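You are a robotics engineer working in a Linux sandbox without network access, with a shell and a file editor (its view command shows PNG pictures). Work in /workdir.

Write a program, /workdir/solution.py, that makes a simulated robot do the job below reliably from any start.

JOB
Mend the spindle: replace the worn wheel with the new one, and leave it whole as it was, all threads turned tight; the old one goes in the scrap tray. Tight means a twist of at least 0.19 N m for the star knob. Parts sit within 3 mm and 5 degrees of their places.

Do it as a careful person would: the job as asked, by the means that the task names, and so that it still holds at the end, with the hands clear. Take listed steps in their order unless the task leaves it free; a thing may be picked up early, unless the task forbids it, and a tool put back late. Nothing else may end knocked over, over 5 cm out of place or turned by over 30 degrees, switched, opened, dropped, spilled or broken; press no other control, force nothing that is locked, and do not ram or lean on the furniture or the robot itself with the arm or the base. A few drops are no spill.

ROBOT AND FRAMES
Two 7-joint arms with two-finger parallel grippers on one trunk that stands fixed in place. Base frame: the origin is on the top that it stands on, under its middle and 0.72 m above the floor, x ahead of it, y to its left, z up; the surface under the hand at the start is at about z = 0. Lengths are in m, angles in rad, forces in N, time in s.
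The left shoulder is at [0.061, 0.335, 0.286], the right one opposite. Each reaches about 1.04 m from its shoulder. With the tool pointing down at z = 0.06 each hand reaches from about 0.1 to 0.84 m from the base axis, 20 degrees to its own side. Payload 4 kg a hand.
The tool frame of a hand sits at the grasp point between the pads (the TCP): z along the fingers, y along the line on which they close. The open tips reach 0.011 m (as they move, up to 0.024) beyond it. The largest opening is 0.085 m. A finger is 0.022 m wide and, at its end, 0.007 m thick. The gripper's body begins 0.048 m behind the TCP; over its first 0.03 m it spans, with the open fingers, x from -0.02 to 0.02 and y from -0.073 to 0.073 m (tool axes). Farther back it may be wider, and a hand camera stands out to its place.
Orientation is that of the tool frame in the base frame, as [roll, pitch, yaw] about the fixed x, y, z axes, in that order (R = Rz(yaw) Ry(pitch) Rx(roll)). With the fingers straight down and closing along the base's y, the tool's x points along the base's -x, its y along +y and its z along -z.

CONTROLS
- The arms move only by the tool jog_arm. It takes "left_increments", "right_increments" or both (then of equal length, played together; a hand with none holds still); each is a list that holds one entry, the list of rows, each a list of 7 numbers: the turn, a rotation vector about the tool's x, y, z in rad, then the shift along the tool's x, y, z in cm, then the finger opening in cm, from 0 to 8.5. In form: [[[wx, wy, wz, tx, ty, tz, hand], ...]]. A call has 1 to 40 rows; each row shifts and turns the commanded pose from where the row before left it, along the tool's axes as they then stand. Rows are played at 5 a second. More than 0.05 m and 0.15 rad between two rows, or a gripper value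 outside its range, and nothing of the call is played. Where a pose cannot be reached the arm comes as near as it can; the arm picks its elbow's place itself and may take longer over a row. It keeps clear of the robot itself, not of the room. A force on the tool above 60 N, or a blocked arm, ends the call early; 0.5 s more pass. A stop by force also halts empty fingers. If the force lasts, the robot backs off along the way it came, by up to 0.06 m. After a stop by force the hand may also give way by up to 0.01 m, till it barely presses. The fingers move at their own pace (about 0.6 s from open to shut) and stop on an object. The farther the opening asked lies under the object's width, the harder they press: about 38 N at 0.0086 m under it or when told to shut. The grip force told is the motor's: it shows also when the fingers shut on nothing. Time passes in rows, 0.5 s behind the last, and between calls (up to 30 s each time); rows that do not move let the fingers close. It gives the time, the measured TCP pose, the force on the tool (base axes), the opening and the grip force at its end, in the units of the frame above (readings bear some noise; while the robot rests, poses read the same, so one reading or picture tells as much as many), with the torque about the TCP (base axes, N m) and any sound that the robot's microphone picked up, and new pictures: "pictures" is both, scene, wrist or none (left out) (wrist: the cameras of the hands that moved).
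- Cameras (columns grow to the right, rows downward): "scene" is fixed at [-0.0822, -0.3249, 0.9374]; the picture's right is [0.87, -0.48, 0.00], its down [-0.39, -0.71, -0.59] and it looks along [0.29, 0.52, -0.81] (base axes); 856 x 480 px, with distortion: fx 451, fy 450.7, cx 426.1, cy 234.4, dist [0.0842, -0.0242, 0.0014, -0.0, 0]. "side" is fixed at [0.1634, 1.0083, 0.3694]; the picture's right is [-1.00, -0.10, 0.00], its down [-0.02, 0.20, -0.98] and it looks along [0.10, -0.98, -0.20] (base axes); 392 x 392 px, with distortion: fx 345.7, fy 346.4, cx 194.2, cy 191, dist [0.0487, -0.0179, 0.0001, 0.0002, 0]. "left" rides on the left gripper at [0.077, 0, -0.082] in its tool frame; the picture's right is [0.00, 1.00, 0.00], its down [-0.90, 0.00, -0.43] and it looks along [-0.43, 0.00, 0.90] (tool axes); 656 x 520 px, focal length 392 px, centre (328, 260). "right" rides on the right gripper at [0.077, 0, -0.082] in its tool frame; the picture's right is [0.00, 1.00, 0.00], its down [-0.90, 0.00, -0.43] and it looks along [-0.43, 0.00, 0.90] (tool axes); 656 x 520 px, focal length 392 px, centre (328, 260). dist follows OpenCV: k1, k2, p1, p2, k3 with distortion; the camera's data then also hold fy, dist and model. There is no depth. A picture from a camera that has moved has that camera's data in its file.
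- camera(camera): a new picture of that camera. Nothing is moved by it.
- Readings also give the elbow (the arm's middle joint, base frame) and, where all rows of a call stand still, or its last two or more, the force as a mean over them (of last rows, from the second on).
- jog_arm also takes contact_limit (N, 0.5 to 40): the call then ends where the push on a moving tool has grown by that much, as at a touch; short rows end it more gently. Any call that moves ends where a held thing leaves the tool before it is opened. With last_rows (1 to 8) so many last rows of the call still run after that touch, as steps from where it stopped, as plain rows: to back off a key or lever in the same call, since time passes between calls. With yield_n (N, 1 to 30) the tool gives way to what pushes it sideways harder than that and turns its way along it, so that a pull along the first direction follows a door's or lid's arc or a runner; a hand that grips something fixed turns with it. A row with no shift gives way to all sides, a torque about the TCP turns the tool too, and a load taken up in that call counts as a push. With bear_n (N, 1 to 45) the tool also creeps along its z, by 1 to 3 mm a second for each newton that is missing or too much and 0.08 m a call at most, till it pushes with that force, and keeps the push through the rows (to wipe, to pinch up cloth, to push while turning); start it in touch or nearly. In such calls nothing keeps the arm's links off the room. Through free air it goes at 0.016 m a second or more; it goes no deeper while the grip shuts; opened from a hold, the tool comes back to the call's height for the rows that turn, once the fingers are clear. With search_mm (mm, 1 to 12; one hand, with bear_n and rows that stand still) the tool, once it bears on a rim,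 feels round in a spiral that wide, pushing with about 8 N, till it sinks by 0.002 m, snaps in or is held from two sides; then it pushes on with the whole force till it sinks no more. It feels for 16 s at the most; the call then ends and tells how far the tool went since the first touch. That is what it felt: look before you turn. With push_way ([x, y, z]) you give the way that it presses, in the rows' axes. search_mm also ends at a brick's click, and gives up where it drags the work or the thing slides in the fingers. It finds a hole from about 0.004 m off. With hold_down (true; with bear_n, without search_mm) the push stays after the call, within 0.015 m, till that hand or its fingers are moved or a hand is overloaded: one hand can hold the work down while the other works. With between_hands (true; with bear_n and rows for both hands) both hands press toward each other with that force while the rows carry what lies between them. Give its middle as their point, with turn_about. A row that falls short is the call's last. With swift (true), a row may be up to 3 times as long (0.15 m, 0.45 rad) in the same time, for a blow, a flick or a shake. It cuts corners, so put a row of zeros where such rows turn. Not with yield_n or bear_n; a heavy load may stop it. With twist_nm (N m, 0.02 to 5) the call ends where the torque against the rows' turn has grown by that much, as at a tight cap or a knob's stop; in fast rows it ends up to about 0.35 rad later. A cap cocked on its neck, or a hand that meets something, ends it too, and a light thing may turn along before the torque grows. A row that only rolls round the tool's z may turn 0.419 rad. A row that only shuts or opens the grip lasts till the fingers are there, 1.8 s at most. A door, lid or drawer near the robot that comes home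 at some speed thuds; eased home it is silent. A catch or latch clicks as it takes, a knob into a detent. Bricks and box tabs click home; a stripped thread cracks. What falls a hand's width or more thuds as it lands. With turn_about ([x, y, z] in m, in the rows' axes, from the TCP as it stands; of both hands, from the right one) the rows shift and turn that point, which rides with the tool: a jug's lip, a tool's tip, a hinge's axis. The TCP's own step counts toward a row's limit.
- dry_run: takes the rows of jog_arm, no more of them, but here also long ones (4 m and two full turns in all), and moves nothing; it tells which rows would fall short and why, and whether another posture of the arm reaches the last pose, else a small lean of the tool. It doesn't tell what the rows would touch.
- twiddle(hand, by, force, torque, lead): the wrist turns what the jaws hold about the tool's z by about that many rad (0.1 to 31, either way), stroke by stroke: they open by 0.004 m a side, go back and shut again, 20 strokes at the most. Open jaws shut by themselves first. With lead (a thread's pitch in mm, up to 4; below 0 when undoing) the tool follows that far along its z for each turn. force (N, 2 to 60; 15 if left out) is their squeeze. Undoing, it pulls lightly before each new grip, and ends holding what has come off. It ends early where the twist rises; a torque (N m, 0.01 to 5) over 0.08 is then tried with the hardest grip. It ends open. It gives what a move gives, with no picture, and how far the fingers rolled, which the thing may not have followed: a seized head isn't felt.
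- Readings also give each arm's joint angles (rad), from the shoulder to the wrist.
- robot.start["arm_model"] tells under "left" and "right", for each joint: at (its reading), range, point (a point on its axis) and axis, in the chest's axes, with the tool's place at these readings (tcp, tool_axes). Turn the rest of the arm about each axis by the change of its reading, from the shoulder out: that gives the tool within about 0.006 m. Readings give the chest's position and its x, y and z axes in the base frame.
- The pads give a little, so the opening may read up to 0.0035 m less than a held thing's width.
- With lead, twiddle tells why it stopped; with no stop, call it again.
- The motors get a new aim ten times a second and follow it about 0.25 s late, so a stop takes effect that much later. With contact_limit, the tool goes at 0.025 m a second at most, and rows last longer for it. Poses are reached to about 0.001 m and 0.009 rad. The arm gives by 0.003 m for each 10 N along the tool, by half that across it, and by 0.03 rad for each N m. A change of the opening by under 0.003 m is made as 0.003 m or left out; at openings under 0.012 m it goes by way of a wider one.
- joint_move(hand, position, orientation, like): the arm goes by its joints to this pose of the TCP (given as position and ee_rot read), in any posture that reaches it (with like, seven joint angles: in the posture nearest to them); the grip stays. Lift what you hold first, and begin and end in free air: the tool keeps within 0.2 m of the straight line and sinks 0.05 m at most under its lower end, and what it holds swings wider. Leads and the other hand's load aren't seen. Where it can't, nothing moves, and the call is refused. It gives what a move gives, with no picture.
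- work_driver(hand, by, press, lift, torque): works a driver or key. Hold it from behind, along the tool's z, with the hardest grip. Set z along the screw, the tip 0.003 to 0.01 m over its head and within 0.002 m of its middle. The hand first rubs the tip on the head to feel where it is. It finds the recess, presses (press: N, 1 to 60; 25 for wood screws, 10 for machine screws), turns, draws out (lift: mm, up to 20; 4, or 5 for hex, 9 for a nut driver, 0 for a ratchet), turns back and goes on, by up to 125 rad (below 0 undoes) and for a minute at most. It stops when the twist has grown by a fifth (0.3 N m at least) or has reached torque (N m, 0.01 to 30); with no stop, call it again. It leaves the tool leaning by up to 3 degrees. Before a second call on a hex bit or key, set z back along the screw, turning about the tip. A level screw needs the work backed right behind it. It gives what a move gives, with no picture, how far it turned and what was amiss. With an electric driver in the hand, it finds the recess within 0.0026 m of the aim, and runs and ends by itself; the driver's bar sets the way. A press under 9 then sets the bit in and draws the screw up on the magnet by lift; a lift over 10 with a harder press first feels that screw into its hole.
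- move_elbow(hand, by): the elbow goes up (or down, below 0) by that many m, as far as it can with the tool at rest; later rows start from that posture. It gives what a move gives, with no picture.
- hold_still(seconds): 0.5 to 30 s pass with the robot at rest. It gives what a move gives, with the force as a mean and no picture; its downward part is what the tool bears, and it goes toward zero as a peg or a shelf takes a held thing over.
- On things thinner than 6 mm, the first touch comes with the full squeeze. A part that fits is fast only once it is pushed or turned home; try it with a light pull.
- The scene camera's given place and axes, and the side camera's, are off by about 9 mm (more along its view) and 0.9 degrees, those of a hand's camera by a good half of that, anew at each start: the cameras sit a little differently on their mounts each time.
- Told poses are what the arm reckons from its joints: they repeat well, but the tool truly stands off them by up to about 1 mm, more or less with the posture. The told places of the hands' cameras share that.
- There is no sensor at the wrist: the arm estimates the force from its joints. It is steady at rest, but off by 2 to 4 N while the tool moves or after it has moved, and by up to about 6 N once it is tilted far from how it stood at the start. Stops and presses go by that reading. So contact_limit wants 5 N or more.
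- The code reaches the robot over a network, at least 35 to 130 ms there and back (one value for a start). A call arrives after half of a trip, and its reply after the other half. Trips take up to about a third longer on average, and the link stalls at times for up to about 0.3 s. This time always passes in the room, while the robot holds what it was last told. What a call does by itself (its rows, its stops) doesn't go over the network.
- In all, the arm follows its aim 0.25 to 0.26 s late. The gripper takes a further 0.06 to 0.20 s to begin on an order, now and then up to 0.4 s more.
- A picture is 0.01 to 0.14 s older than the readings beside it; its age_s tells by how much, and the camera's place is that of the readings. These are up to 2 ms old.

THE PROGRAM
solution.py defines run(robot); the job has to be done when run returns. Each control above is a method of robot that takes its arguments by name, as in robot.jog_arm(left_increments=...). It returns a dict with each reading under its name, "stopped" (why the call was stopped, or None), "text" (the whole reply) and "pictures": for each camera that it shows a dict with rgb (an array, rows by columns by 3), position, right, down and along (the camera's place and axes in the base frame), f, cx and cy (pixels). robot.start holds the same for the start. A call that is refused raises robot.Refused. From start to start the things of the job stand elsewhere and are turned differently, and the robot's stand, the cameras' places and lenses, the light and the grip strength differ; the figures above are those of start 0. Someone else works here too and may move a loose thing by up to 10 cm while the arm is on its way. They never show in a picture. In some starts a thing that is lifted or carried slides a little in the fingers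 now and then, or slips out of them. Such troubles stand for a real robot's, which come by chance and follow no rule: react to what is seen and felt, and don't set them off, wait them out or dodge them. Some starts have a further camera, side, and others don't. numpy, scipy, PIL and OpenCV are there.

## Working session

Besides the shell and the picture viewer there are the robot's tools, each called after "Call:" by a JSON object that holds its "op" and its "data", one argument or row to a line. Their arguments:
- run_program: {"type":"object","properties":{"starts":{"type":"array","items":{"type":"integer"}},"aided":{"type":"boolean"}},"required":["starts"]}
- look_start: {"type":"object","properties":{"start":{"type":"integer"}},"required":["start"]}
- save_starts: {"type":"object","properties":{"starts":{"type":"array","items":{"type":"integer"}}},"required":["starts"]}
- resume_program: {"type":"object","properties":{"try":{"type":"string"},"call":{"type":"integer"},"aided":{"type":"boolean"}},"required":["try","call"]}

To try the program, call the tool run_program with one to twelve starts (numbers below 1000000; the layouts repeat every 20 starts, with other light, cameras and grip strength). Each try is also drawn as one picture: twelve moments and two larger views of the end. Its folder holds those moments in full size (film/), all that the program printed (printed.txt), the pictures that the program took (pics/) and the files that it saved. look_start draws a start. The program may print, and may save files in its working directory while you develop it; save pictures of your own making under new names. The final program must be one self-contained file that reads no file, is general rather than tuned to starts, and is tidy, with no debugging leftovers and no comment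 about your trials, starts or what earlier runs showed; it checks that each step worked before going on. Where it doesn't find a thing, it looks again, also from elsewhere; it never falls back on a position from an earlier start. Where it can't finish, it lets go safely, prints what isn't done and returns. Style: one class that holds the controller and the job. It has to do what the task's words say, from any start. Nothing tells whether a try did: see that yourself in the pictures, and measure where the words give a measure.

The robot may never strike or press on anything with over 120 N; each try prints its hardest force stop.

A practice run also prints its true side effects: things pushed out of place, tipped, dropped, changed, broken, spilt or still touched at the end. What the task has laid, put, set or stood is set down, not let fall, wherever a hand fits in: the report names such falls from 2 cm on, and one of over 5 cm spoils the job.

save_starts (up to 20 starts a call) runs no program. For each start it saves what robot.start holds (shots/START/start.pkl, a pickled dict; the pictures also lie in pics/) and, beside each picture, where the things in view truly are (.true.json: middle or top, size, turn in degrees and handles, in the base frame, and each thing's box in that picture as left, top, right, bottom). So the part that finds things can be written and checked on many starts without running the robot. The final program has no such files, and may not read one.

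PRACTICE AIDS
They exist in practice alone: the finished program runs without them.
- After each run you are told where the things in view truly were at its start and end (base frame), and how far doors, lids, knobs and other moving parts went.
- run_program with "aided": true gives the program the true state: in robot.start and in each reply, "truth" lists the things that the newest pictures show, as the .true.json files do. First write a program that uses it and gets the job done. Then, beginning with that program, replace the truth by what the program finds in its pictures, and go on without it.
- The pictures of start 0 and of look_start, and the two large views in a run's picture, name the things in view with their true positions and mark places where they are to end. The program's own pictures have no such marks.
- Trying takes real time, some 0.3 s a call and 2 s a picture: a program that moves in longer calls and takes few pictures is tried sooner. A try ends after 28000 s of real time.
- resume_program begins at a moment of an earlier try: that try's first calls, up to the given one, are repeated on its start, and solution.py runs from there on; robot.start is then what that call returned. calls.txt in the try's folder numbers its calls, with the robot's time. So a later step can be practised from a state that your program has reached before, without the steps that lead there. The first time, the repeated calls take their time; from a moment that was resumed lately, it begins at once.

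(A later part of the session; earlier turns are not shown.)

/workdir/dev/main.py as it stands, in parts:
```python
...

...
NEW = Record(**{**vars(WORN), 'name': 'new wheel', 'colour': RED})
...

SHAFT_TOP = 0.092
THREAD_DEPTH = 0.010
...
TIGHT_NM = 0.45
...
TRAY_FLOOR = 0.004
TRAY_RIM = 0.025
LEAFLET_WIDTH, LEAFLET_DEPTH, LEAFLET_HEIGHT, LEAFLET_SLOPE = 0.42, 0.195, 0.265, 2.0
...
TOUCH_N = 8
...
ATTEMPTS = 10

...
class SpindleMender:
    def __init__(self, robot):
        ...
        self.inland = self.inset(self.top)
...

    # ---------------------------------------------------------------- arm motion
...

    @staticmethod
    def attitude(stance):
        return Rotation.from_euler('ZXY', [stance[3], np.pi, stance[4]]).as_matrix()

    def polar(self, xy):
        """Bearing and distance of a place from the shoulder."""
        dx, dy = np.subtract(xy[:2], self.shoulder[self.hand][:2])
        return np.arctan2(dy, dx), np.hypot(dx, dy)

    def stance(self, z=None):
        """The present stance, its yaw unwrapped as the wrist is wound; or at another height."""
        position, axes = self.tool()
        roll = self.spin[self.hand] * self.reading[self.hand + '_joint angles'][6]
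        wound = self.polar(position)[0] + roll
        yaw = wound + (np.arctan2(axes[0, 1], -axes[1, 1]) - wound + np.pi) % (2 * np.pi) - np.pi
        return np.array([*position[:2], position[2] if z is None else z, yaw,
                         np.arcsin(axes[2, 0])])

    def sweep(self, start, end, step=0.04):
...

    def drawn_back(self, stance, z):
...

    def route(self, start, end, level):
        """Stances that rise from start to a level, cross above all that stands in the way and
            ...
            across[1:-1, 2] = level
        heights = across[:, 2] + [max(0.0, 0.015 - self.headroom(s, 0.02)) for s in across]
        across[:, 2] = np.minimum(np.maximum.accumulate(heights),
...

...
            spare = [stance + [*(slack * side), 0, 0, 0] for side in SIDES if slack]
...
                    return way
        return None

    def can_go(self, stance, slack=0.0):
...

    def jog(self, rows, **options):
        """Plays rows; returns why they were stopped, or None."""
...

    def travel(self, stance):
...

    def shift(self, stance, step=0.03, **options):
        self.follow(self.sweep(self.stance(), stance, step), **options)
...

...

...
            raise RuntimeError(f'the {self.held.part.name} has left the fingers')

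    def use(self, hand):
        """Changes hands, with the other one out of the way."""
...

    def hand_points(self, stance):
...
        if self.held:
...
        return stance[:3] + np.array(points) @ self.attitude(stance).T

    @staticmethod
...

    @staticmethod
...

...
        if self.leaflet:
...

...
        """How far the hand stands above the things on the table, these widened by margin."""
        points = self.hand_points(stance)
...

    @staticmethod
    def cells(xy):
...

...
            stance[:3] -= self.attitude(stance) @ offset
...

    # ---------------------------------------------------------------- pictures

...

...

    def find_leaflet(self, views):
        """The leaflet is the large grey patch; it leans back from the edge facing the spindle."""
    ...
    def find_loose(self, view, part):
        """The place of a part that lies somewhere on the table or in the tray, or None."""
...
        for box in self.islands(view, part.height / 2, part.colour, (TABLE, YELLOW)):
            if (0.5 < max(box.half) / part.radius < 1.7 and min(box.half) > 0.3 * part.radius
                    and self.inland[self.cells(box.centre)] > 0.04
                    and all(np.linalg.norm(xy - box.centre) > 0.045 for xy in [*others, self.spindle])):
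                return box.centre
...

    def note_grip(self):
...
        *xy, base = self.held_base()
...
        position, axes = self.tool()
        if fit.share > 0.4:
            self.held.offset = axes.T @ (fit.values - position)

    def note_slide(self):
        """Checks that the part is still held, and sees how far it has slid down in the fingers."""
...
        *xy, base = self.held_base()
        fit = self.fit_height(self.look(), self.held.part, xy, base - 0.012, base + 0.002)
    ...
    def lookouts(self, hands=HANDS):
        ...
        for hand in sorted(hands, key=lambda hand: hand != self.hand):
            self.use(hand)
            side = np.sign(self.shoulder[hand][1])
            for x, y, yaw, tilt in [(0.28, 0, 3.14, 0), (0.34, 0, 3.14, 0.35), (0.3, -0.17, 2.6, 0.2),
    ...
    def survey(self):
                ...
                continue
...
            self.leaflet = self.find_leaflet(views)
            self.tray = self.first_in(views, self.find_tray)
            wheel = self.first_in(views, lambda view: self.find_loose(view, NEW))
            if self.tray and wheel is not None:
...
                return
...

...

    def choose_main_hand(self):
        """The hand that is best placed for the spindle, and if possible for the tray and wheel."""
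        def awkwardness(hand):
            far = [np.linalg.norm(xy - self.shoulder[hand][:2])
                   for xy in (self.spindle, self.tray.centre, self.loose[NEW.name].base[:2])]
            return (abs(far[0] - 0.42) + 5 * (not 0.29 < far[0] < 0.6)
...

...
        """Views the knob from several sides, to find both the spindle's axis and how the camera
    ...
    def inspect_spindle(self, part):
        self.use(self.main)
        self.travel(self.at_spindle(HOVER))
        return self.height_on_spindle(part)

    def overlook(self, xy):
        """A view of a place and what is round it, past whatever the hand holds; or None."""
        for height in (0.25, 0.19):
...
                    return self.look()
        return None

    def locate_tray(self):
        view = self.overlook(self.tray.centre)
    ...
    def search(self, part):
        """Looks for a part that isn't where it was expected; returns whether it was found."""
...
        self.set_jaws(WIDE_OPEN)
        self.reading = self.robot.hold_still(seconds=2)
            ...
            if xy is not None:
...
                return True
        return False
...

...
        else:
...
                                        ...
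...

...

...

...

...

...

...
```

```bash
cd /workdir/dev && cp main.py main_016.py && cat > ed.py <<'EOF'
import re
class Ed:
    def __init__(e,f='main.py'): e.f=f; e.s=open(f).read()
    def rep(e,a,b,n=1):
        assert e.s.count(a)==n or (n==0 and a in e.s),(e.s.count(a),a[:70])
        e.s=e.s.replace(a,b)
    def method(e,name,new):
        m=re.search(r'(    @staticmethod\n)?    def '+name+r'\(.*?(?=\n    def |\n    @staticmethod|\n    # ---|\n\ndef run)',e.s,re.S)
        assert m,name
        e.s=e.s[:m.start()]+new.strip('\n')+'\n'+e.s[m.end():] if new else e.s[:m.start()]+e.s[m.end()+1:]
    def save(e): open(e.f,'w').write(e.s)
EOF
python3 - <<'EOF'
from ed import Ed
e=Ed(); rep=e.rep; method=e.method
a=e.s.index("# Heights count from"); b=e.s.index("SHAFT_TOP = ")
e.s=e.s[:a]+'''# Heights count from a part's underside. steps: the radius, bottom and top of the cylinders that
# make it up; rings: the radius and height of each round edge that shows from above; seat: where
# it rests on the spindle; grip and width: the TCP's height and the opening that hold it upright.
KNOB = Record(name='star knob', colour=GREY, height=0.026, radius=0.021, reversible=False,
              steps=[(0.012, 0.0, 0.009), (0.02, 0.009, 0.026)],
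              rings=[(0.01205, 0.026), (0.0062, 0.026)], seat=0.078, grip=0.034, width=0.040)
FLANGE = Record(name='clamping flange', colour=YELLOW, height=0.013, radius=0.021, reversible=False,
                steps=[(0.021, 0.0, 0.004), (0.015, 0.004, 0.013)],
                rings=[(0.01495, 0.013), (0.00835, 0.013), (0.02095, 0.004)],
                seat=0.064, grip=0.0295, width=0.030)
WORN = Record(name='worn wheel', colour=GREY, height=0.036, radius=0.027, reversible=True,
              steps=[(0.0265, 0.0, 0.036)],
              rings=[(0.0264, 0.036), (0.0169, 0.036), (0.00855, 0.036)],
              seat=0.028, grip=0.030, width=0.054)
NEW = Record(**{**vars(WORN), 'name': 'new wheel', 'colour': RED})
PARTS = (KNOB, FLANGE, WORN, NEW)

'''+e.s[b:]
rep("TRAY_FLOOR = 0.004\n","PLATE_TOP, PLATE_HALF = 0.012, np.array([0.065, 0.05])\nTRAY_FLOOR = 0.004\n")
rep("SQUEEZE = 0.012  # how far under a part's width the jaws are told to shut\n",
    "SQUEEZE, PLAY = 0.012, 0.022  # how far under and over a part's width the jaws shut and open\nTILT_RANGE = (-0.85, 1.15)  # how far the hand can lean with its fingertips at the table\n")
rep("""        self.spindle = self.tray = self.leaflet = None
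        self.place = {part.name: 'spindle' for part in (KNOB, FLANGE, WORN)}
        self.place[NEW.name] = None
        self.spot = {}  # where loose parts stand
""","""        self.spindle = self.plate = self.tray = self.leaflet = None
        self.place = {part.name: None if part is NEW else 'spindle' for part in PARTS}
        self.loose = {}  # the middle and the axis of each part that lies about
        self.failed = []  # stances in which a grip has just failed
""")
method('drawn_back','''
    def drawn_back(self, stance, z):
        """The stance at height z or more: drawn back along empty fingers, straight up with a load."""
        way = -UP if self.held else self.attitude([*stance[:4], np.clip(stance[4], -0.6, 0.6)])[:, 2]
        return stance + np.r_[way * max(z - stance[2], 0) / way[2], 0, 0]
''')
method('can_go','''
    def way_to(self, stance, slack=0.0):
        """A way to a stance, with that much reach to spare round it, or None. Loads go low."""
        if self.in_reach(stance) and self.over_table(stance):
            spare = [stance + [*(slack * side), 0, 0, 0] for side in SIDES if slack]
            for level in (LOW, HOVER) if self.held else (HOVER,):
                way = self.route(self.stance(), stance, level)
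                if self.can_follow(way + spare):
                    return way
        return None

    def can_go(self, stance, slack=0.0):
        return self.way_to(stance, slack) is not None
''')
method('travel','''
    def travel(self, stance):
        self.follow(self.way_to(stance) or self.route(self.stance(), stance, HOVER))
''')
method('jaws_hold','''
    def jaws_span(self, width):
        return abs(self.reading[self.hand + '_grip_width'] - width) < 0.006

    def check_hold(self):
        if not self.jaws_span(self.held.width):
            raise RuntimeError(f'the {self.held.part.name} has left the fingers')
''')
method('hand_points','''
    def hand_points(self, stance):
        """Points on the fingers, the gripper, its camera, the wrist and the load."""
        half = (self.held.width if self.held else self.opening[self.hand]) / 2
        finger = [(half - 0.008, 0.021), (half + 0.007, 0.021), (half + 0.014, -0.005),
                  (half + 0.026, -0.028), (0.073, -0.048), (0.04, -0.048), (0.015, -0.048)]
        body = [(0.04, -0.065), (0.068, -0.075), (0.093, -0.09), (-0.04, -0.08), (-0.06, -0.1)]
        points = [(x, side * y, z) for y, z in finger for side in (-1, 1) for x in (-0.012, 0.012)]
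        points += [(x, y, z) for y in np.linspace(-0.045, 0.045, 5) for x, z in body]
        points += [(*xy, z) for xy in 0.06 * CIRCLE for z in np.arange(-0.36, -0.12, 0.035)]
        if self.held:
            points += list(self.ring_points(self.corners(self.held.part), self.held.offset[None],
                                            self.held.axis[None], 12).reshape(-1, 3))
        return stance[:3] + np.array(points) @ self.attitude(stance).T

    @staticmethod
    def corners(part):
        return [(radius, height) for radius, *heights in part.steps for height in heights]

    @staticmethod
    def within(box, xy, inset=0.0):
        return np.all(abs((xy - box.centre) @ box.axes.T) < box.half - inset, axis=-1)

    def ground(self, xy, margin=0.0, apart_from=None):
        """The height of what stands at each of some places, with all things widened by margin."""
        columns = [(pose.middle[:2], 0.028, pose.middle[2] + 0.02)
                   for name, pose in self.loose.items() if name != apart_from]
        if self.spindle is not None:
            columns += [(self.spindle, 0.018, SHAFT_TOP), (self.spindle, 0.021, NEW.seat)]
            columns += [(self.spindle, part.radius, part.seat + part.height)
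                        for part in PARTS if self.place[part.name] == 'spindle']
        layers = [height * (np.linalg.norm(xy - centre, axis=-1) < radius + margin)
                  for centre, radius, height in columns]
        if self.plate:
            layers.append(PLATE_TOP * self.within(self.plate, xy, -margin))
        if self.tray:
            inside = self.within(self.tray, xy, 0.009 + margin)
            layers.append(np.where(inside, TRAY_FLOOR, TRAY_RIM)
                          * self.within(self.tray, xy, -0.003 - margin))
        if self.leaflet:
            back, aside = ((xy - self.leaflet.foot) @ self.leaflet.axes.T).T
            layers.append(np.minimum(LEAFLET_SLOPE * (back + margin), LEAFLET_HEIGHT + margin)
                          * (abs(aside) < self.leaflet.half + margin)
                          * (back < LEAFLET_DEPTH + margin))
        return np.max([np.zeros(len(xy)), *layers], axis=0)
''')
method('headroom','''
    def headroom(self, stance, margin, apart_from=None):
        """How far the hand stands above the things on the table, these widened by margin."""
        points = self.hand_points(stance)
        return np.min(points[:, 2] - self.ground(points[:, :2], margin, apart_from))
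''')
method('stances_at','''
    def stances_at(self, point, offset, tilt, yaws=None, apart_from=None):
        """Stances that bring the tool's point offset to a point, or a little above it where the
        hand needs the room; each with a cost for being cramped or twisted, the cheapest first."""
        bearing = self.polar(point)[0]
        twists = (np.linspace(-2.1, 2.1, 15) if yaws is None
                  else (np.array(yaws) - bearing + np.pi) % (2 * np.pi) - np.pi)
        options = []
        for twist in twists[abs(twists) < 2.6]:
            stance = np.array([*point, bearing + twist, tilt])
            stance[:3] -= self.attitude(stance) @ offset
            lift = max(0.0, 0.003 - self.headroom(stance, 0.0, apart_from))
            stance[2] += lift
            if lift < 0.014 and self.in_reach(stance) and self.over_table(stance):
                cramped = sum(self.headroom(stance, m, apart_from) < 0.002 for m in (0.01, 0.025))
                options.append(Record(stance=stance, cost=0.3 * abs(twist) + cramped + 100 * lift))
        return sorted(options, key=lambda option: option.cost)
''')
rep("""    def find_leaflet(self, views):""",'''    def find_plate(self):
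        """The plate under the spindle is turned so that it covers the least bare table."""
        bare = GRID[self.table & self.around(self.spindle, 0.1)]
        boxes = [Record(centre=self.spindle, axes=np.array([(c, s), (-s, c)]), half=PLATE_HALF)
                 for c, s in ((np.cos(a), np.sin(a)) for a in np.arange(0, np.pi, 0.03))]
        return min(boxes, key=lambda box: self.within(box, bare, -0.005).sum())

    def find_leaflet(self, views):''')
rep("""        others = [xy for name, xy in self.spot.items() if name != part.name] + [self.spindle]
""","""        others = [pose.middle[:2] for name, pose in self.loose.items() if name != part.name]
""")
rep("for xy in others)):","for xy in [*others, self.spindle])):")
method('outline','''
    @staticmethod
    def ring_points(rings, bases, axes, count):
        """Points round each of a part's rings, for each of several poses."""
        first = np.cross(axes, [0.6, 0.8, 0.01])
        first /= np.linalg.norm(first, axis=-1, keepdims=True)
        angles = np.linspace(0, 2 * np.pi, count, endpoint=False)[:, None]
        spokes = np.cos(angles) * first[:, None] + np.sin(angles) * np.cross(axes, first)[:, None]
        return np.stack([(bases + height * axes)[:, None] + radius * spokes
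                         for radius, height in rings], axis=1)

    def outline(self, view, part, bases, axes):
        """Pixels and normals along a part's rings, for each of several poses."""
        pixels = self.project(view, self.ring_points(part.rings, bases, axes, 36))
        along = np.roll(pixels, 1, axis=2) - np.roll(pixels, -1, axis=2)
        normals = along[..., ::-1] * [1, -1] / (np.linalg.norm(along, axis=-1)[..., None] + 1e-9)
        return pixels.reshape(len(bases), -1, 2), normals.reshape(len(bases), -1, 2)
''')
method('note_grip','''
    def note_grip(self):
        """Learns how an upright part sits in the fingers while it still stands at its height."""
        *xy, base = self.held_base()
        fit = self.fit_upright(self.look(), self.held.part, xy, base, 0.003)
        position, axes = self.tool()
        if fit.share > 0.4:
            self.held.offset = axes.T @ (fit.values - position)
''')
rep("""        if not self.jaws_hold(self.held.part):
            raise RuntimeError(f'the {self.held.part.name} has left the fingers')
        *xy""","""        self.check_hold()
        *xy""")
rep("""            self.leaflet = self.find_leaflet(views)
""","""            self.plate = self.find_plate()
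            self.leaflet = self.find_leaflet(views)
""")
rep("self.put_on_map(NEW, wheel)","self.put_on_map(NEW, np.r_[wheel, 0.0])")
method('within_tray','')
method('put_on_map','''
    def put_on_map(self, part, base, axis=UP):
        middle = base + axis * part.height / 2
        self.loose[part.name] = Record(base=base, middle=middle, axis=axis)
        self.place[part.name] = 'tray' if self.within(self.tray, middle[:2], 0.015) else 'table'
''')
rep("self.tray.centre, self.spot[NEW.name])]","self.tray.centre, self.loose[NEW.name].base[:2])]")
rep("    def calibrate(self):","    def calibrate(self, hand):")
rep("""        self.use(self.main)
        bearing = self.polar(self.spindle)[0]""","""        self.use(hand)
        bearing = self.polar(self.spindle)[0]""")
rep("""            self.calibrate()
""","""            with suppress(RuntimeError):
                self.calibrate(next(hand for hand in HANDS if hand != self.main))
            self.calibrate(self.main)
""")
method('overlook','''
    def overlook(self, xy):
        """A view of a place and what is round it, past whatever the hand holds; or None."""
        for height in (0.25, 0.19):
            for option in self.stances_at(np.r_[xy, 0.0], np.array([0.04, 0, height]), 0.0)[:4]:
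                if self.can_go(option.stance):
                    self.travel(option.stance)
                    return self.look()
        return None
''')
rep("        self.spot.pop(part.name, None)\n        self.set_jaws(WIDE_OPEN)","        self.loose.pop(part.name, None)\n        self.set_jaws(WIDE_OPEN)")
rep("                self.put_on_map(part, xy)\n                return True","                self.put_on_map(part, np.r_[xy, 0.0])\n                return True")
method('grip_offset','')
method('base_height','''
    def grips(self, part):
        """The ways in which the hand in use could take a loose part. One that has tumbled is best
        taken at a tilt from which the hand can swing it upright."""
        pose = self.loose[part.name]
        standing, level = pose.axis[2] > 0.6, abs(pose.axis[2]) > 0.99
        heading = np.arctan2(pose.axis[1], pose.axis[0])
        if standing:
            width, waist, depth = part.width, part.grip - 0.016, 0.016
        else:
            width, waist, depth = 2 * part.radius, np.mean(max(part.steps)[1:]), 0.004
        ways = [(tilt, None if level else [heading, heading + np.pi], width)
                for tilt in (0.0, 0.3, -0.3, 0.6, -0.6, *(() if standing else TILT_RANGE))]
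        if abs(pose.axis[2]) < 0.3:
            ways.append((0.0, [heading - np.pi / 2, heading + np.pi / 2], part.height))
        for tilt, yaws, span in ways:
            self.opening[self.hand] = span + PLAY
            for grip in self.stances_at(pose.base + waist * pose.axis, np.array([0, 0, depth]),
                                        tilt, yaws, part.name):
                x, _, z = self.attitude(grip.stance).T @ pose.axis
                swing = np.arctan2(x, -z) if span == width else 0.0
                if part.reversible and not standing:
                    swing = (swing + 1.4) % np.pi - 1.4
                grip.hand, grip.width, grip.swing = self.hand, span, np.clip(swing, *TILT_RANGE)
                grip.cost += (6 * abs(swing - grip.swing) + 3 * bool(tilt) * standing + abs(tilt)
                              + 2.8 * (self.hand != self.main) + 10 * (span != width)
                              + 4 * sum(np.allclose(grip.stance, stance, atol=0.2)
                                        for stance in self.failed))
                yield grip
''')
method('plan_grip','''
    def plan_grip(self, part, barred):
        """Picks the best grip that an arm can get to, and makes that hand the one in use."""
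        active, grips = self.hand, []
        for self.hand in HANDS:
            opening = self.opening[self.hand]
            grips += [grip for grip in self.grips(part) if (grip.hand, grip.stance[4]) not in barred]
            self.opening[self.hand] = opening
        self.hand = active
        trials = [(grip.cost + 5 * (not slack), slack, grip)
                  for grip in grips for slack in (0.012, 0.0)]
        for _, slack, grip in sorted(trials, key=lambda trial: trial[0]):
            self.use(grip.hand)
            self.opening[self.hand] = grip.width + PLAY
            if self.can_go(grip.stance, slack):
                return grip
        raise RuntimeError(f'no hand can get at the {part.name}')
''')
method('approach_loose','''
    def approach_loose(self, part, barred):
        """Brings the open fingers just over a loose part, following it if it has been moved."""
        for _ in range(4):
            grip, pose = self.plan_grip(part, barred), self.loose[part.name]
            above = grip.stance[2] + part.height + 0.002
            if pose.axis[2] < 0.99:
                self.travel(self.drawn_back(grip.stance, grip.stance[2] + 2 * part.radius))
                return grip
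            for move, z, within in [(self.travel, HOVER, 0.02), (self.shift, above, 0.008)]:
                move(self.drawn_back(grip.stance, z))
                view, (*xy, base) = self.look(), self.loose[part.name].base
                found = self.measure(view, part, xy, base, within)
                if found is None:
                    raise RuntimeError(f'the {part.name} is not where it was')
                grip.stance[:2] += found[:2] - xy
                self.put_on_map(part, found)
                if np.linalg.norm(found[:2] - xy) > within:
                    break
            else:
                self.shift(self.drawn_back(grip.stance, above))
                return grip
        raise RuntimeError(f'the {part.name} does not stay put')
''')
method('grip','''
    def grip(self, part, stance, width):
        """Lowers the open fingers round a part and shuts them on it."""
        self.failed.append(stance)
        if self.feel_to(stance) > stance[2] + 0.003:
            raise RuntimeError(f'the fingers met something beside the {part.name}')
        self.settle(stance)
        self.set_jaws(width - SQUEEZE)
        if not self.jaws_span(width):
            raise RuntimeError(f'the fingers missed the {part.name}')
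        self.failed.clear()
''')
method('take','''
    def take_loose(self, part, barred):
        grip = self.approach_loose(part, barred)
        self.grip(part, grip.stance, grip.width)
        pose, (position, axes) = self.loose.pop(part.name), self.tool()
        base, axis = pose.base, pose.axis
        if part.reversible and self.attitude([0, 0, 0, 0, grip.swing])[2] @ axes.T @ axis < 0:
            base, axis = base + part.height * axis, -axis
        self.held = Record(part=part, width=grip.width, offset=axes.T @ (base - position),
                           axis=axes.T @ axis, tilt=grip.swing, tumbled=pose.axis[2] < 0.99)
        self.place[part.name] = 'hand'
        if not self.held.tumbled:
            self.note_grip()
        self.rise(LOW, 0.015)

    def take_mounted(self, part):
        height = self.inspect_spindle(part)
        if height is None:
            raise RuntimeError(f'the {part.name} is not on the spindle')
        self.opening[self.hand] = part.width + PLAY
        stance = self.at_spindle(part.seat + part.grip + (height if height > 0.003 else 0))
        self.shift(self.drawn_back(stance, stance[2] + 0.028))
        self.grip(part, stance, part.width)
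        if part is KNOB:
            self.unscrew()
        self.held = Record(part=part, width=part.width, offset=part.grip * UP, axis=-UP, tilt=0.0,
                           tumbled=False)
        self.place[part.name] = 'hand'
        self.lift_off_shaft()
''')
rep("self.opening[self.hand] = KNOB.jaws","self.opening[self.hand] = KNOB.width + PLAY")
rep("self.set_jaws(KNOB.jaws)","self.set_jaws(KNOB.width + PLAY)")
rep("""        if self.feel_to(start + [0, 0, 0.008, 0, 0]) > start[2] + 0.006 and self.jaws_hold(KNOB):
""","""        reached = self.feel_to(start + [0, 0, 0.008, 0, 0])
        if reached > start[2] + 0.006 and self.jaws_span(KNOB.width):
""")
method('holding_stance','''
    def over_shaft(self, base):
        """The stance that holds the part upright on the spindle's axis, its underside at base."""
        stance = self.at_spindle(base)
        stance[:3] -= self.attitude(stance) @ self.held.offset
        return stance
''')
rep("""        for xy in self.spot.values():
            room = np.minimum(room, np.linalg.norm(GRID - xy, axis=-1) - 0.03)
""","""        for pose in self.loose.values():
            room = np.minimum(room, np.linalg.norm(GRID - pose.middle[:2], axis=-1) - 0.03)
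""")
rep("        for _ in range(8):\n            best","        for _ in range(16):\n            best")
rep("cost[self.around(GRID[best], 0.04)] = np.inf","cost[self.around(GRID[best], 0.05)] = np.inf")
method('bring_over','''
    def bring_over(self, xy, tilt):
        """Carries the held part over a place. Returns the stance that will set it down there, or
        None if the hand can't get there."""
        held = self.held
        rise = (self.attitude([0, 0, 0, 0, tilt]) @ held.axis)[2]
        sag = max(radius * np.sqrt(abs(1 - rise ** 2)) - (height - held.part.height / 2) * rise
                  for radius, height in self.corners(held.part))
        middle = np.r_[xy, self.ground(xy[None])[0] + sag + 0.003]
        offset = held.offset + held.axis * held.part.height / 2
        for option in self.stances_at(middle, offset, tilt)[:6]:
            if self.can_go(option.stance, 0.005):
                self.travel(self.drawn_back(option.stance, LOW))
                return option.stance
        return None
''')
method('set_down','''
    def set_down(self, stance):
        """Lowers the held part till it touches and lets go; False if something is in the way."""
        held = self.held
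        if self.feel_to(stance - [0, 0, 0.012, 0, 0]) > stance[2] + 0.008:
            self.rise(LOW, 0.015)
            return False
        self.check_hold()
        self.put_on_map(held.part, np.r_[self.held_base()[:2], 0.0]
                        + UP * self.ground(self.held_base()[None, :2]))
        if held.tumbled:
            self.place[held.part.name] = None
        self.let_go()
        return True
''')
method('let_go','''
    def let_go(self):
        """Opens the fingers a little and draws them clear."""
        held, self.held = self.held, None
        self.set_jaws(held.width + (PLAY if held.tumbled else 0.012))
        self.rise()
''')
method('put_on_table','''
    def put_on_table(self):
        """Sets the held part on a free spot, as nearly upright as the arm can."""
        for share in (1.0, 0.8, 0.5) if abs(self.held.tilt) > 0.1 else (1.0,):
            for xy in self.free_spots():
                stance = self.bring_over(xy, share * self.held.tilt)
                if stance is not None:
                    if self.set_down(stance):
                        return
                    self.table[self.around(xy, 0.03)] = False
        raise RuntimeError(f'there is no place to set the {self.held.part.name} down')
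''')
rep("""        return seen.any() and np.mean(self.within_tray(GRID[seen], 0.0) != (plan[seen] == YELLOW)) < 0.1
""","""        wrong = self.within(self.tray, GRID[seen]) != (plan[seen] == YELLOW)
        return wrong.sum() < 0.1 * seen.sum()
""")
method('put_in_tray','''
    def put_in_tray(self):
        """Returns False if the part must be gripped anew for that."""
        stance = self.bring_over(self.tray.centre, self.held.tilt)
        if stance is not None and not self.tray_in_place():
            self.locate_tray()
            stance = self.bring_over(self.tray.centre, self.held.tilt)
        return stance is not None and self.set_down(stance)
''')
rep("""        if self.hand != self.main or self.held.tilt:
            return False
        yaw = self.at_spindle(HOVER)[3]
        self.travel(self.holding_stance(self.spindle, SHAFT_TOP + 0.015, yaw))
        self.note_slide()
        self.settle(self.holding_stance(self.spindle, SHAFT_TOP + 0.005, yaw))
""","""        if self.hand != self.main or abs(self.held.tilt) > 0.02:
            return False
        self.travel(self.over_shaft(SHAFT_TOP + 0.015))
        self.note_slide()
        self.settle(self.over_shaft(SHAFT_TOP + 0.005))
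""")
rep("""            if not self.jaws_hold(self.held.part):
                raise RuntimeError(f'the {self.held.part.name} has left the fingers')
""","""            self.check_hold()
""")
rep("""        found = self.measure(self.look(), part, self.spot[part.name], self.base_height(part), 0.015)
""","""        *xy, base = self.loose[part.name].base
        found = self.measure(self.look(), part, xy, base, 0.015)
""")
rep("if self.held and not self.jaws_hold(self.held.part):","if self.held and not self.jaws_span(self.held.width):")
method('carry','''
    def carry(self, part, goal):
        """Gets a part to the 'table', the 'tray' or the 'spindle', by way of the table if need be."""
        barred = set()
        for _ in range(ATTEMPTS):
            try:
                if self.place[part.name] is None and not self.search(part):
                    raise LookupError(f'the {part.name} is nowhere to be seen')
                if self.place[part.name] == 'spindle':
                    self.take_mounted(part)
                elif not self.held:
                    self.take_loose(part, barred)
                if self.held.tumbled or goal == 'table':
                    self.put_on_table()
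                elif not (self.put_on_spindle() if goal == 'spindle' else self.put_in_tray()):
                    if goal == 'tray':
                        barred.add((self.hand, round(self.held.tilt, 1)))
                    self.put_on_table()
                if self.is_at(part, goal):
                    return
            except RuntimeError as trouble:
                print(f'{part.name}: {trouble}')
                self.back_off()
                if not self.held:
                    self.place[part.name] = None
        raise RuntimeError(f'the {part.name} could not be got to the {goal}')
''')
e.save()
t=Ed('tail.py')
t.rep("self.spot","brief(self.plate), {k: v.base for k, v in self.loose.items()}")
t.rep("'take', ","'take_loose', 'take_mounted', 'put_on_table', ")
t.save()
EOF
grep -n "self.spot\|jaws_hold\|\.jaws\b\|base_height\|holding_stance\|product" main.py
cat > d1.py <<'EOF'

class Dropper(SpindleMender):
    def carry(self, part, goal):
        if not hasattr(self,'done'):
            self.done=[]; self.rng=np.random.default_rng(int(abs(self.robot.start['pictures']['scene']['position'][0])*1e5))
        if part.name in self.done: raise LookupError('end')
        self.done.append(part.name); rng=self.rng
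        if part is not NEW: super().carry(part,'table')
        else: self.take_loose(part,set()); self.put_on_table()
        t1,t2={'star':[(-0.6,1.0),(-0.6,0.35),(0.6,-0.85),(1.15,-0.85),(-0.85,1.15),(-0.85,1.15)],'clamping':[(1.15,-0.85),(-0.85,1.15),(-0.85,1.15),(0,0)],
               'worn':[(-0.6,1.0),(0.6,-0.85),(0,0)],'new':[(-0.6,1.0),(0.6,-0.85),(0,0)]}[part.name.split()[0]][0:][rng.integers({'star':6,'clamping':4}.get(part.name.split()[0],3))]
        self.force=t1
        try: self.take_loose(part,set())
        except RuntimeError as e: print('take failed',part.name,t1,e); self.back_off(); return
        finally: self.force=None
        for _ in range(60):
            u=rng.random(); a=rng.random()*6.28; d=np.array([np.cos(a),np.sin(a)])
            if u<0.45 or t2==0: xy=self.spindle+rng.uniform(0.05,0.08)*d
            elif u<0.65: xy=self.tray.centre+rng.uniform(0,0.03)*d
            else: xy=self.spindle+rng.uniform(0.1,0.17)*d
            if np.linalg.norm(xy)<0.16: continue
            h=self.held; opts=[]
            for up in (0.028,0.04,0.052):
                opts=self.stances_at(np.r_[xy,up],h.offset+h.axis*part.height/2,t2)
                if opts: break
            st=next((o.stance for o in opts[:4] if self.can_go(o.stance)),None)
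            if st is not None: break
        else: print('no drop'); self.put_on_table(); return
        self.travel(self.drawn_back(st,LOW)); self.feel_to(st-[0,0,0.04,0,0]); self.held=None; self.set_jaws(h.width+0.025); self.rise()
        self.set_jaws(WIDE_OPEN); self.reading=self.robot.hold_still(seconds=3)
        self.place[part.name]=None
        v=self.overlook(xy)
        c,tl,_=self.robot.truth[part.name]
        if c[2]<0 or self.inland[self.cells(c)]<0.05: print('lost',part.name); return
        xy=c[:2]+rng.normal(size=2)*0.008; pics=[]
        for twist in (-1.7,0,1.7):
            for d in (0,0.3,-0.3,0.6,-0.6):
                st=np.array([*xy,0.0,self.polar(xy)[0]+twist+d,0]); st[:3]-=self.attitude(st)@[-0.04,0,0.18]
                if self.headroom(st,0.02)>0.01 and self.can_go(st):
                    self.travel(st); pics.append(self.robot.camera(camera=self.hand)['pictures'][self.hand]); break
        c,tl,_=self.robot.truth[part.name]
        print(part.name[:5],round(u,2),t1,t2,'->',c,tl,len(pics))
        pickle.dump(dict(part=part.name,pics=pics,guess=xy,truth=dict(self.robot.truth),state={k:v for k,v in vars(self).items() if k not in('robot','rng','reading')}),open(f'drop_{part.name.split()[0]}.pkl','wb'))
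        self.put_on_map(part,c-UP*part.height/2)
    force=None
    def grips(self, part):
        if self.force is None: yield from super().grips(part); return
        pose=self.loose[part.name]; self.opening[self.hand]=part.width+PLAY
        for g in self.stances_at(pose.base+(part.grip-0.016)*UP*(0.75 if part is FLANGE else 1),np.array([0,0,0.016 if not self.force else 0.01]),self.force,None,part.name):
            g.hand,g.width,g.swing=self.hand,part.width,self.force
            if part is FLANGE and self.force: g.stance[2]+=0.002
            yield g
def run(robot):
    spy = Spy(robot); m = Dropper(spy); spy.m = m
    try: m.mend()
    except Exception:
        log(traceback.format_exc()); builtins.print('CRASH', traceback.format_exc()[-400:])
EOF
cat main.py tail.py d1.py > ../solution.py; python3 -m pyflakes main.py 2>/dev/null; python3 -c "import main"
```

```text
7:from itertools import chain, product
```

Call:
{"op": "run_program", "data": {
  "starts": [40,43],
  "aided": true
}}

```text
start 40: the program ran to its end; ended at 384 s after 167 calls; force stops 0; side effects: none; picture: runs/019_start40/film.png
truly, at the start (base frame, m): spacer ring middle [0.193, 0.07, 0.024], turned -90.0 degrees; new wheel middle [0.154, 0.23, 0.018], turned 78.0 degrees; clamping flange middle [0.193, 0.07, 0.071], turned -90.0 degrees; star knob middle [0.193, 0.07, 0.091], turned -90.0 degrees; worn wheel middle [0.193, 0.07, 0.046], turned -90.0 degrees; scrap tray top [0.218, -0.15, 0.004], turned -90.0 degrees; leaflet middle [0.515, 0.013, 0.133], turned -94.0 degrees; scrap tray middle [0.218, -0.15, 0.013], turned -90.0 degrees
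truly, at the end (base frame, m): spacer ring middle [0.193, 0.07, 0.024], turned -90.0 degrees; new wheel middle [0.154, 0.23, 0.018], turned 78.0 degrees; clamping flange middle [0.193, 0.07, 0.071], turned -90.0 degrees; star knob middle [0.241, -0.19, 0.017], turned 90.0 degrees; worn wheel middle [0.193, 0.07, 0.046], turned -90.0 degrees; scrap tray top [0.218, -0.15, 0.004], turned -90.0 degrees; scrap tray middle [0.218, -0.15, 0.013], turned -90.0 degrees; leaflet middle [0.515, 0.013, 0.133], turned -94.0 degrees
Stopped: the left hand stopped on its way: no reach. Not done: star knob to the table, clamping flange to the table, worn wheel to the tray, new wheel to the spindle, clamping flange to the spindle, star knob to the spindle

start 43: the program ran to its end; ended at 741 s after 415 calls; force stops 0; side effects: none; picture: runs/019_start43/film.png
truly, at the start (base frame, m): spacer ring middle [0.243, -0.03, 0.024], turned -90.0 degrees; new wheel middle [0.236, 0.179, 0.018], turned -80.0 degrees; clamping flange middle [0.243, -0.03, 0.071], turned -90.0 degrees; star knob middle [0.243, -0.03, 0.091], turned -90.0 degrees; worn wheel middle [0.243, -0.03, 0.046], turned -90.0 degrees; scrap tray top [0.268, -0.25, 0.004], turned -90.0 degrees; leaflet middle [0.536, 0.041, 0.133], turned -99.0 degrees; scrap tray middle [0.268, -0.25, 0.013], turned -90.0 degrees
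truly, at the end (base frame, m): spacer ring middle [0.243, -0.03, 0.024], turned -90.0 degrees; new wheel middle [0.334, -0.141, 0.018], turned 117.0 degrees; clamping flange middle [0.185, -0.08, 0.014], turned -127.0 degrees; star knob middle [0.27, -0.249, 0.025], turned -160.0 degrees; worn wheel middle [0.369, 0.005, 0.027], turned 155.0 degrees; scrap tray top [0.268, -0.25, 0.004], turned -90.0 degrees; scrap tray middle [0.268, -0.25, 0.013], turned -90.0 degrees; leaflet middle [0.536, 0.041, 0.133], turned -99.0 degrees
star knob: the star knob does not come off
star  0.45 -0.6 1.0 -> [ 0.27  -0.249  0.025] 90 3
clamp 0.91 0 0 -> [ 0.185 -0.08   0.014] 22 3
worn  0.88 0.6 -0.85 -> [0.369 0.005 0.027] 90 3
Stopped: the right hand stopped on its way: stopped in row 14 (right hand): the held thing left the tool; the commanded pose is now the measured one. Not done: new wheel to the spindle, clamping flange to the spindle, star knob to the spindle
```

```bash
cd /workdir; sh_(){ sed 's/q=\[[^]]*\]//; s/the commanded pose.*//' | cut -c1-${1:-190}; }; grep -n -B14 "PRINT Stopped" runs/019_start40/log.txt | cut -c1-230; echo; grep -n "twid\|height_on\|does not come" runs/019_start43/log.txt | head -34 | sh_ 220; grep "CAL\|SURVEY" runs/019_start43/log.txt | cut -c1-250
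```

```text
129->note_grip
130-<fit star knob = fit [0.3104 0.0634 0.    ] share 0.35
131-HELD star knob [14.5 -0.6 23. ] -0.85 true (array([15.2, -0.5, 22.2]), 0)
132-  #148 t=368 jog_ l p=[0.3064 0.0654 0.0802] w=0.04 F=[2.2, -0.1, -1.2] Tz=0.22 q=[ 0.9  1.  -0.2  1.3  0.2  1.7  0. ] inhand=[ 5.   0.2 14.3] tilt=0 
133-  #150 t=374 jog_ l p=[ 0.2081 -0.1439  0.0793] w=0.04 F=[-0.9, 0.2, -1.7] Tz=0.28 q=[ 1.5  1.1 -0.1  2.5 -0.6 -1.5 -0.2] inhand=[ 5.  -0.4 14.2] tilt=114 
134-  #151 t=378 jog_ l p=[ 0.2085 -0.1452  0.0283] w=0.04 F=[-1.2, -0.1, 0.3] Tz=0.19 q=[ 1.5  1.2 -0.1  2.4 -0.6 -1.6 -0.2] inhand=[ 5.6 -0.2 13.4] tilt=115 ["stopped in row 13 (left hand): the force on the tool changed by as mu
135-   !!MOVED star knob (array([ 0.217, -0.157,  0.028]), 115, 9.0) -> (array([ 0.241, -0.19 ,  0.017]), 0, 90.0)
136-  #152 t=379 jog_ l p=[ 0.2086 -0.1451  0.0283] w=0.0648 F=[-0.2, -0.2, -0.8] Tz=0.16 q=[ 1.5  1.2 -0.1  2.4 -0.6 -1.6 -0.2] 
137-  #153 dry: ould fall short: row 2, 3, 4, 5 (row 2: joint 4 at its end (1 is at the shoulder); short by 0.007 m and 0.0 rad; no cle
138-  #154 dry: ould fall short: row 2, 3, 4, 5 (row 2: joint 4, 6 at its end (1 is at the shoulder); short by 0.008 m and 0.0 rad; no 
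139-  #155 dry: ould fall short: row 2, 3, 4, 5, 6 (row 2: joint 4, 6 at its end (1 is at the shoulder); short by 0.01 m and 0.0 rad; n
140-  #156 dry: ould fall short: row 3, 4, 5, 6 (row 3: joint 4, 6 at its end (1 is at the shoulder); short by 0.014 m and 0.0 rad; no 
141-  #157 dry: ould fall short: row 4, 5 (row 4: joint 4, 6 at its end (1 is at the shoulder); short by 0.026 m and 0.0 rad; no clear 
142-  #158 t=381 jog_ l p=[ 0.1906 -0.1217  0.0708] w=0.0648 F=[-0.7, -2.2, -1.5] Tz=0.28 q=[ 1.2  1.3 -0.6  2.5 -0.6 -2.   0.2] ['left hand out of reach, approached as far as the arm can: row 2 (row 2: joint 4 at its end (1 is at
143:PRINT Stopped: the left hand stopped on its way: no reach. Not done: star knob to the table, clamping flange to the table, worn wheel to the tray, new wheel to the spindle, clamping flange to the spindle, star knob to the spin

59:<height_on_spindle star knob = -0.00013113276057366563
67:  #89 t=125 twid l p=[ 0.243  -0.0296  0.1141] w=0.0608 F=[0.1, -0.1, -1.7] Tz=-0.06  ['fingers rolled: -6.283', 'strokes: 3']
69:<height_on_spindle star knob = 0.0013697504262922267
74:  #95 t=166 twid l p=[ 0.2431 -0.03    0.1163] w=0.0608 F=[-0.5, 0.2, -0.4] Tz=-0.2  ['fingers rolled: -6.283', 'strokes: 3']
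76:<height_on_spindle star knob = 0.0031707544994620807
79:  #99 t=204 twid l p=[ 0.243  -0.0299  0.1169] w=0.0608 F=[0.5, -0.9, 0.1] Tz=-0.26  ['fingers rolled: -6.283', 'strokes: 3']
81:<height_on_spindle star knob = 0.005049735109818057
83:  #102 t=242 twid l p=[ 0.2431 -0.0299  0.1191] w=0.0608 F=[0.7, -1.8, -2.6] Tz=-0.2  ['fingers rolled: -6.283', 'strokes: 3']
85:<height_on_spindle star knob = 0.006659045319602083
90:  #108 t=283 twid l p=[ 0.243  -0.0296  0.1205] w=0.0608 F=[1.3, -1.9, -0.9] Tz=-0.19  ['fingers rolled: -6.283', 'strokes: 3']
92:<height_on_spindle star knob = 0.008348775559654839
97:  #114 t=324 twid l p=[ 0.2431 -0.0298  0.1227] w=0.0608 F=[-0.2, -2.2, 1.0] Tz=-0.11  ['fingers rolled: -5.934', 'strokes: 3']
99:<height_on_spindle star knob = 0.010304030268372316
107:  #123 t=343 twid l p=[ 0.2434 -0.0305  0.1229] w=0.0612 F=[-1.1, -0.5, -1.8] Tz=-0.14  ['fingers rolled: -0.192', 'strokes: 2', 'stopped: the twist at the wrist rose to the torque asked for']
109:<height_on_spindle star knob = 0.010136789637243335
117:  #132 t=369 twid l p=[ 0.2428 -0.0308  0.1225] w=0.059 F=[1.4, -0.5, -1.0] Tz=-0.17  ['fingers rolled: -0.297', 'strokes: 2', 'stopped: the twist at the wrist rose to the torque asked for']
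119:<height_on_spindle star knob = 0.009983541595728687
127:  #141 t=390 twid l p=[ 0.2431 -0.0303  0.1218] w=0.0605 F=[0.5, -1.6, -0.5] Tz=-0.2  ['fingers rolled: -0.454', 'strokes: 2', 'stopped: the twist at the wrist rose to the torque asked for']
129:<height_on_spindle star knob = 0.0101326041986044
137:  #150 t=416 twid l p=[ 0.2429 -0.0304  0.1229] w=0.0605 F=[0.1, -2.2, -0.5] Tz=-0.2  ['fingers rolled: -0.297', 'strokes: 2', 'stopped: the twist at the wrist rose to the torque asked for']
139:<height_on_spindle star knob = 0.010163120103231532
147:  #159 t=437 twid l p=[ 0.2429 -0.0301  0.1225] w=0.0601 F=[-0.2, -0.7, 0.8] Tz=-0.19  ['fingers rolled: -0.454', 'strokes: 2', 'stopped: the twist at the wrist rose to the torque asked for']
149:<height_on_spindle star knob = 0.010084717098261878
157:  #168 t=456 twid l p=[ 0.2428 -0.03    0.1222] w=0.0601 F=[0.2, -2.3, -0.7] Tz=-0.31  ['fingers rolled: -0.995', 'strokes: 1']
159:<height_on_spindle star knob = 0.010390694965240976
164:PRINT star knob: the star knob does not come off
173:<height_on_spindle star knob = 0.009537766901604489
178:<height_on_spindle star knob = 0.00939742326908613
187:  #192 t=491 twid l p=[ 0.2429 -0.0293  0.1266] w=0.0403 F=[0.2, 1.1, -1.7] Tz=-0.31  ['fingers rolled: -3.491', 'strokes: 2', 'stopped: it has come off its thread and is still held']
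231:<height_on_spindle clamping flange = 0.0011741463880525355
282:<height_on_spindle worn wheel = 0.0004890256705149289
SURVEY [ 0.2405 -0.0321] {'centre': '[ 0.265  -0.2488]', 'axes': '[[ 0.  1.]\n [-1.  0.]]', 'half': '[0.0687 0.055 ]'} {'centre': '[ 0.2405 -0.0321]', 'axes': '[[ 0.0408  0.9992]\n [-0.9992  0.0408]]', 'half': '[0.065 0.05 ]'} {'new wheel': array([0.
CAL right [-0.0041  0.0005 -0.0043  0.0028  0.0006 -0.0002] spindle [ 0.2433 -0.0298] true (array([ 0.243, -0.03 ,  0.091]), 0, -90.0)
CAL left [-0.0044  0.0093 -0.0082  0.0008  0.003  -0.0002] spindle [ 0.2431 -0.0299] true (array([ 0.243, -0.03 ,  0.091]), 0, -90.0)
SURVEY [ 0.2431 -0.0299] {'centre': '[ 0.2688 -0.2463]', 'axes': '[[ 0.  1.]\n [-1.  0.]]', 'half': '[0.0688 0.0562]'} {'centre': '[ 0.2431 -0.0299]', 'axes': '[[ 0.0108  0.9999]\n [-0.9999  0.0108]]', 'half': '[0.065 0.05 ]'} {'new wheel': array([0.
```

```bash
cd /workdir; sed -n '97,117p;157,190p' runs/019_start43/log.txt | sed 's/q=\[[^]]*\]//; s/the commanded pose.*//' | cut -c1-210; grep -n "left the tool" -B3 runs/019_start43/log.txt | cut -c1-200
```

```text
  #114 t=324 twid l p=[ 0.2431 -0.0298  0.1227] w=0.0608 F=[-0.2, -2.2, 1.0] Tz=-0.11  ['fingers rolled: -5.934', 'strokes: 3']
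<fit star knob = fit [ 0.243  -0.0299  0.0883] share 1.00
<height_on_spindle star knob = 0.010304030268372316
  #116 t=325 jog_ l p=[ 0.2431 -0.0298  0.1227] w=0.0608 F=[-0.2, -2.0, 0.7] Tz=-0.11  
  #117 t=325 jog_ l p=[ 0.2429 -0.0298  0.1213] w=0.0608 F=[0.8, -2.5, 0.3] Tz=-0.11  
  #118 t=326 jog_ l p=[ 0.2425 -0.0304  0.1221] w=0.0608 F=[0.0, -1.8, -0.2] Tz=-0.23  
  #119 t=327 jog_ l p=[ 0.2432 -0.0292  0.1226] w=0.0608 F=[1.2, -1.9, 0.0] Tz=-0.31  
  #120 t=328 jog_ l p=[ 0.2431 -0.0301  0.1231] w=0.0407 F=[1.7, -2.3, 0.4] Tz=-0.3  
  #121 t=329 jog_ l p=[ 0.2431 -0.0301  0.123 ] w=0.0407 F=[1.9, -2.1, 1.7] Tz=-0.07  ["stopped in row 2 (left hand): the force on the tool changed by as much as was asked; 
  #122 t=330 jog_ l p=[ 0.2431 -0.03    0.123 ] w=0.0407 F=[1.2, -2.1, 1.8] Tz=-0.03  
  #123 t=343 twid l p=[ 0.2434 -0.0305  0.1229] w=0.0612 F=[-1.1, -0.5, -1.8] Tz=-0.14  ['fingers rolled: -0.192', 'strokes: 2', 'stopped: the twist at the wrist rose to the torque asked for']
<fit star knob = fit [ 0.2429 -0.0299  0.0881] share 0.99
<height_on_spindle star knob = 0.010136789637243335
  #125 t=344 jog_ l p=[ 0.2428 -0.0297  0.1227] w=0.0612 F=[-1.3, -0.2, -2.2] Tz=-0.1  
  #126 t=345 jog_ l p=[ 0.2431 -0.03    0.1227] w=0.0612 F=[-0.7, -0.9, -2.0] Tz=-0.15  
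  #127 t=345 jog_ l p=[ 0.2429 -0.0299  0.1216] w=0.0612 F=[-0.5, -1.5, -1.3] Tz=-0.14  
  #128 t=346 jog_ l p=[ 0.2429 -0.0297  0.1228] w=0.0612 F=[-0.4, -1.8, -2.9] Tz=-0.2  
  #129 t=347 jog_ l p=[ 0.2428 -0.0298  0.1227] w=0.04 F=[-0.7, -1.6, -2.6] Tz=-0.21  
  #130 t=348 jog_ l p=[ 0.2428 -0.0296  0.1228] w=0.04 F=[-0.7, -1.8, -2.4] Tz=-0.21  ["stopped in row 2 (left hand): the force on the tool changed by as much as was asked; 
  #131 t=349 jog_ l p=[ 0.2428 -0.0296  0.1228] w=0.04 F=[-0.7, -2.1, -1.8] Tz=-0.22  
  #132 t=369 twid l p=[ 0.2428 -0.0308  0.1225] w=0.059 F=[1.4, -0.5, -1.0] Tz=-0.17  ['fingers rolled: -0.297', 'strokes: 2', 'stopped: the twist at the wrist rose to the torque asked for']
  #168 t=456 twid l p=[ 0.2428 -0.03    0.1222] w=0.0601 F=[0.2, -2.3, -0.7] Tz=-0.31  ['fingers rolled: -0.995', 'strokes: 1']
<fit star knob = fit [ 0.243  -0.0299  0.0884] share 1.00
<height_on_spindle star knob = 0.010390694965240976
  #170 t=458 jog_ l p=[ 0.2428 -0.03    0.1223] w=0.0626 F=[-0.3, -2.0, -0.6] Tz=-0.31  
  #171 t=458 jog_ l p=[ 0.2437 -0.0293  0.1223] w=0.0626 F=[-1.5, -2.6, -0.3] Tz=-0.25  
  #172 t=459 jog_ l p=[ 0.2432 -0.0298  0.1221] w=0.0626 F=[0.3, -2.9, -0.4] Tz=-0.24  
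  #173 t=460 jog_ l p=[ 0.2429 -0.0303  0.1225] w=0.0626 F=[-0.6, -1.2, -0.1] Tz=-0.29  
PRINT star knob: the star knob does not come off
>back_off
  #174 t=461 jog_ l p=[ 0.2429 -0.0303  0.1224] w=0.0749 F=[-0.5, -1.4, 0.0] Tz=-0.28  
  #176 t=462 jog_ l p=[ 0.2429 -0.0298  0.1503] w=0.0749 F=[-0.7, -2.0, -1.1] Tz=-0.36  
>search star knob
  #177 t=463 jog_ l p=[ 0.2428 -0.0298  0.15  ] w=0.085 F=[-0.6, -2.1, -0.8] Tz=-0.35  
  #178 t=466 hold r p=[ 0.305  -0.5039  0.3989] w=0.0853 F=[-0.3, -0.2, 0.4] Tz=-0.08  
  #180 t=472 jog_ l p=[ 0.2431 -0.03    0.15  ] w=0.085 F=[0.3, -2.0, -2.7] Tz=-0.19  
<fit star knob = fit [ 0.243  -0.03    0.0875] share 1.00
<height_on_spindle star knob = 0.009537766901604489
<search star knob = True
>take_mounted star knob
  #183 t=473 jog_ l p=[ 0.2432 -0.0299  0.1499] w=0.085 F=[-0.1, -2.3, -2.7] Tz=-0.2  
<fit star knob = fit [ 0.2431 -0.0299  0.0874] share 0.99
<height_on_spindle star knob = 0.00939742326908613
  #185 t=475 jog_ l p=[ 0.2433 -0.03    0.15  ] w=0.0619 F=[0.4, -2.8, -1.8] Tz=-0.21  
  #186 t=476 jog_ l p=[ 0.2434 -0.0299  0.1208] w=0.0619 F=[-0.4, -1.1, 0.3] Tz=-0.1  
  #187 t=477 jog_ l p=[ 0.2431 -0.0295  0.1207] w=0.0619 F=[-0.1, -0.8, -0.2] Tz=-0.19  
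  #188 t=478 jog_ l p=[ 0.2427 -0.0304  0.1217] w=0.0619 F=[0.0, -1.5, -1.5] Tz=-0.25  
  #189 t=479 jog_ l p=[ 0.2431 -0.0295  0.1218] w=0.0619 F=[1.0, -2.0, -0.9] Tz=-0.26  
  #190 t=480 jog_ l p=[ 0.2433 -0.0298  0.1207] w=0.0619 F=[1.7, -1.3, -1.3] Tz=-0.23  
  #191 t=481 jog_ l p=[ 0.243  -0.0302  0.1208] w=0.0403 F=[1.9, -1.1, -1.8] Tz=-0.23  
   !!MOVED star knob (array([ 0.243, -0.03 ,  0.101]), 0, -54.0) -> (array([ 0.243, -0.03 ,  0.107]), 0, 146.0)
  #192 t=491 twid l p=[ 0.2429 -0.0293  0.1266] w=0.0403 F=[0.2, 1.1, -1.7] Tz=-0.31  ['fingers rolled: -3.491', 'strokes: 2', 'stopped: it has come off its thread and is still held']
  #193 t=492 jog_ l p=[ 0.2436 -0.0292  0.1412] w=0.0403 F=[-0.4, -2.3, -0.4] Tz=-0.35  inhand=[-0.9 -0.3 20.2] tilt=0 
>put_on_table
  #196 t=498 jog_ l p=[ 0.3542 -0.0301  0.0805] w=0.0396 F=[-0.4, -0.8, -1.2] Tz=-0.27  inhand=[-0.2  0.2 20.5] tilt=0 
371-<fit new wheel = fit [ 0.357  -0.0841  0.    ] share 0.52
372-HELD new wheel [10.   0.1 26.4] -0.6 true (array([10.1,  0.1, 26.4]), 0)
373-  #407 t=732 jog_ r p=[ 0.3579 -0.0783  0.0803] w=0.0536 F=[1.1, 0.2, -1.2] Tz=-0.18 q=[ 0.6  1.  -0.6  1.5  0.6  1.5 -0. ] inhand=[-0.5 -0.  11.6] tilt=0 
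374:  #410 t=735 jog_ r p=[ 0.3124 -0.0764  0.08  ] w=0.0425 F=[-2.6, -2.1, -1.8] Tz=-0.46 q=[-0.8  1.4 -1.2  2.4  1.1  0.2  0.7] inhand=[-88.3  12.7 -22.9] tilt=180 ['stopped in row 14 (right hand): 
375:PRINT Stopped: the right hand stopped on its way: stopped in row 14 (right hand): the held thing left the tool; the commanded pose is now the measured one. Not done: new wheel to the spindle, clam
```

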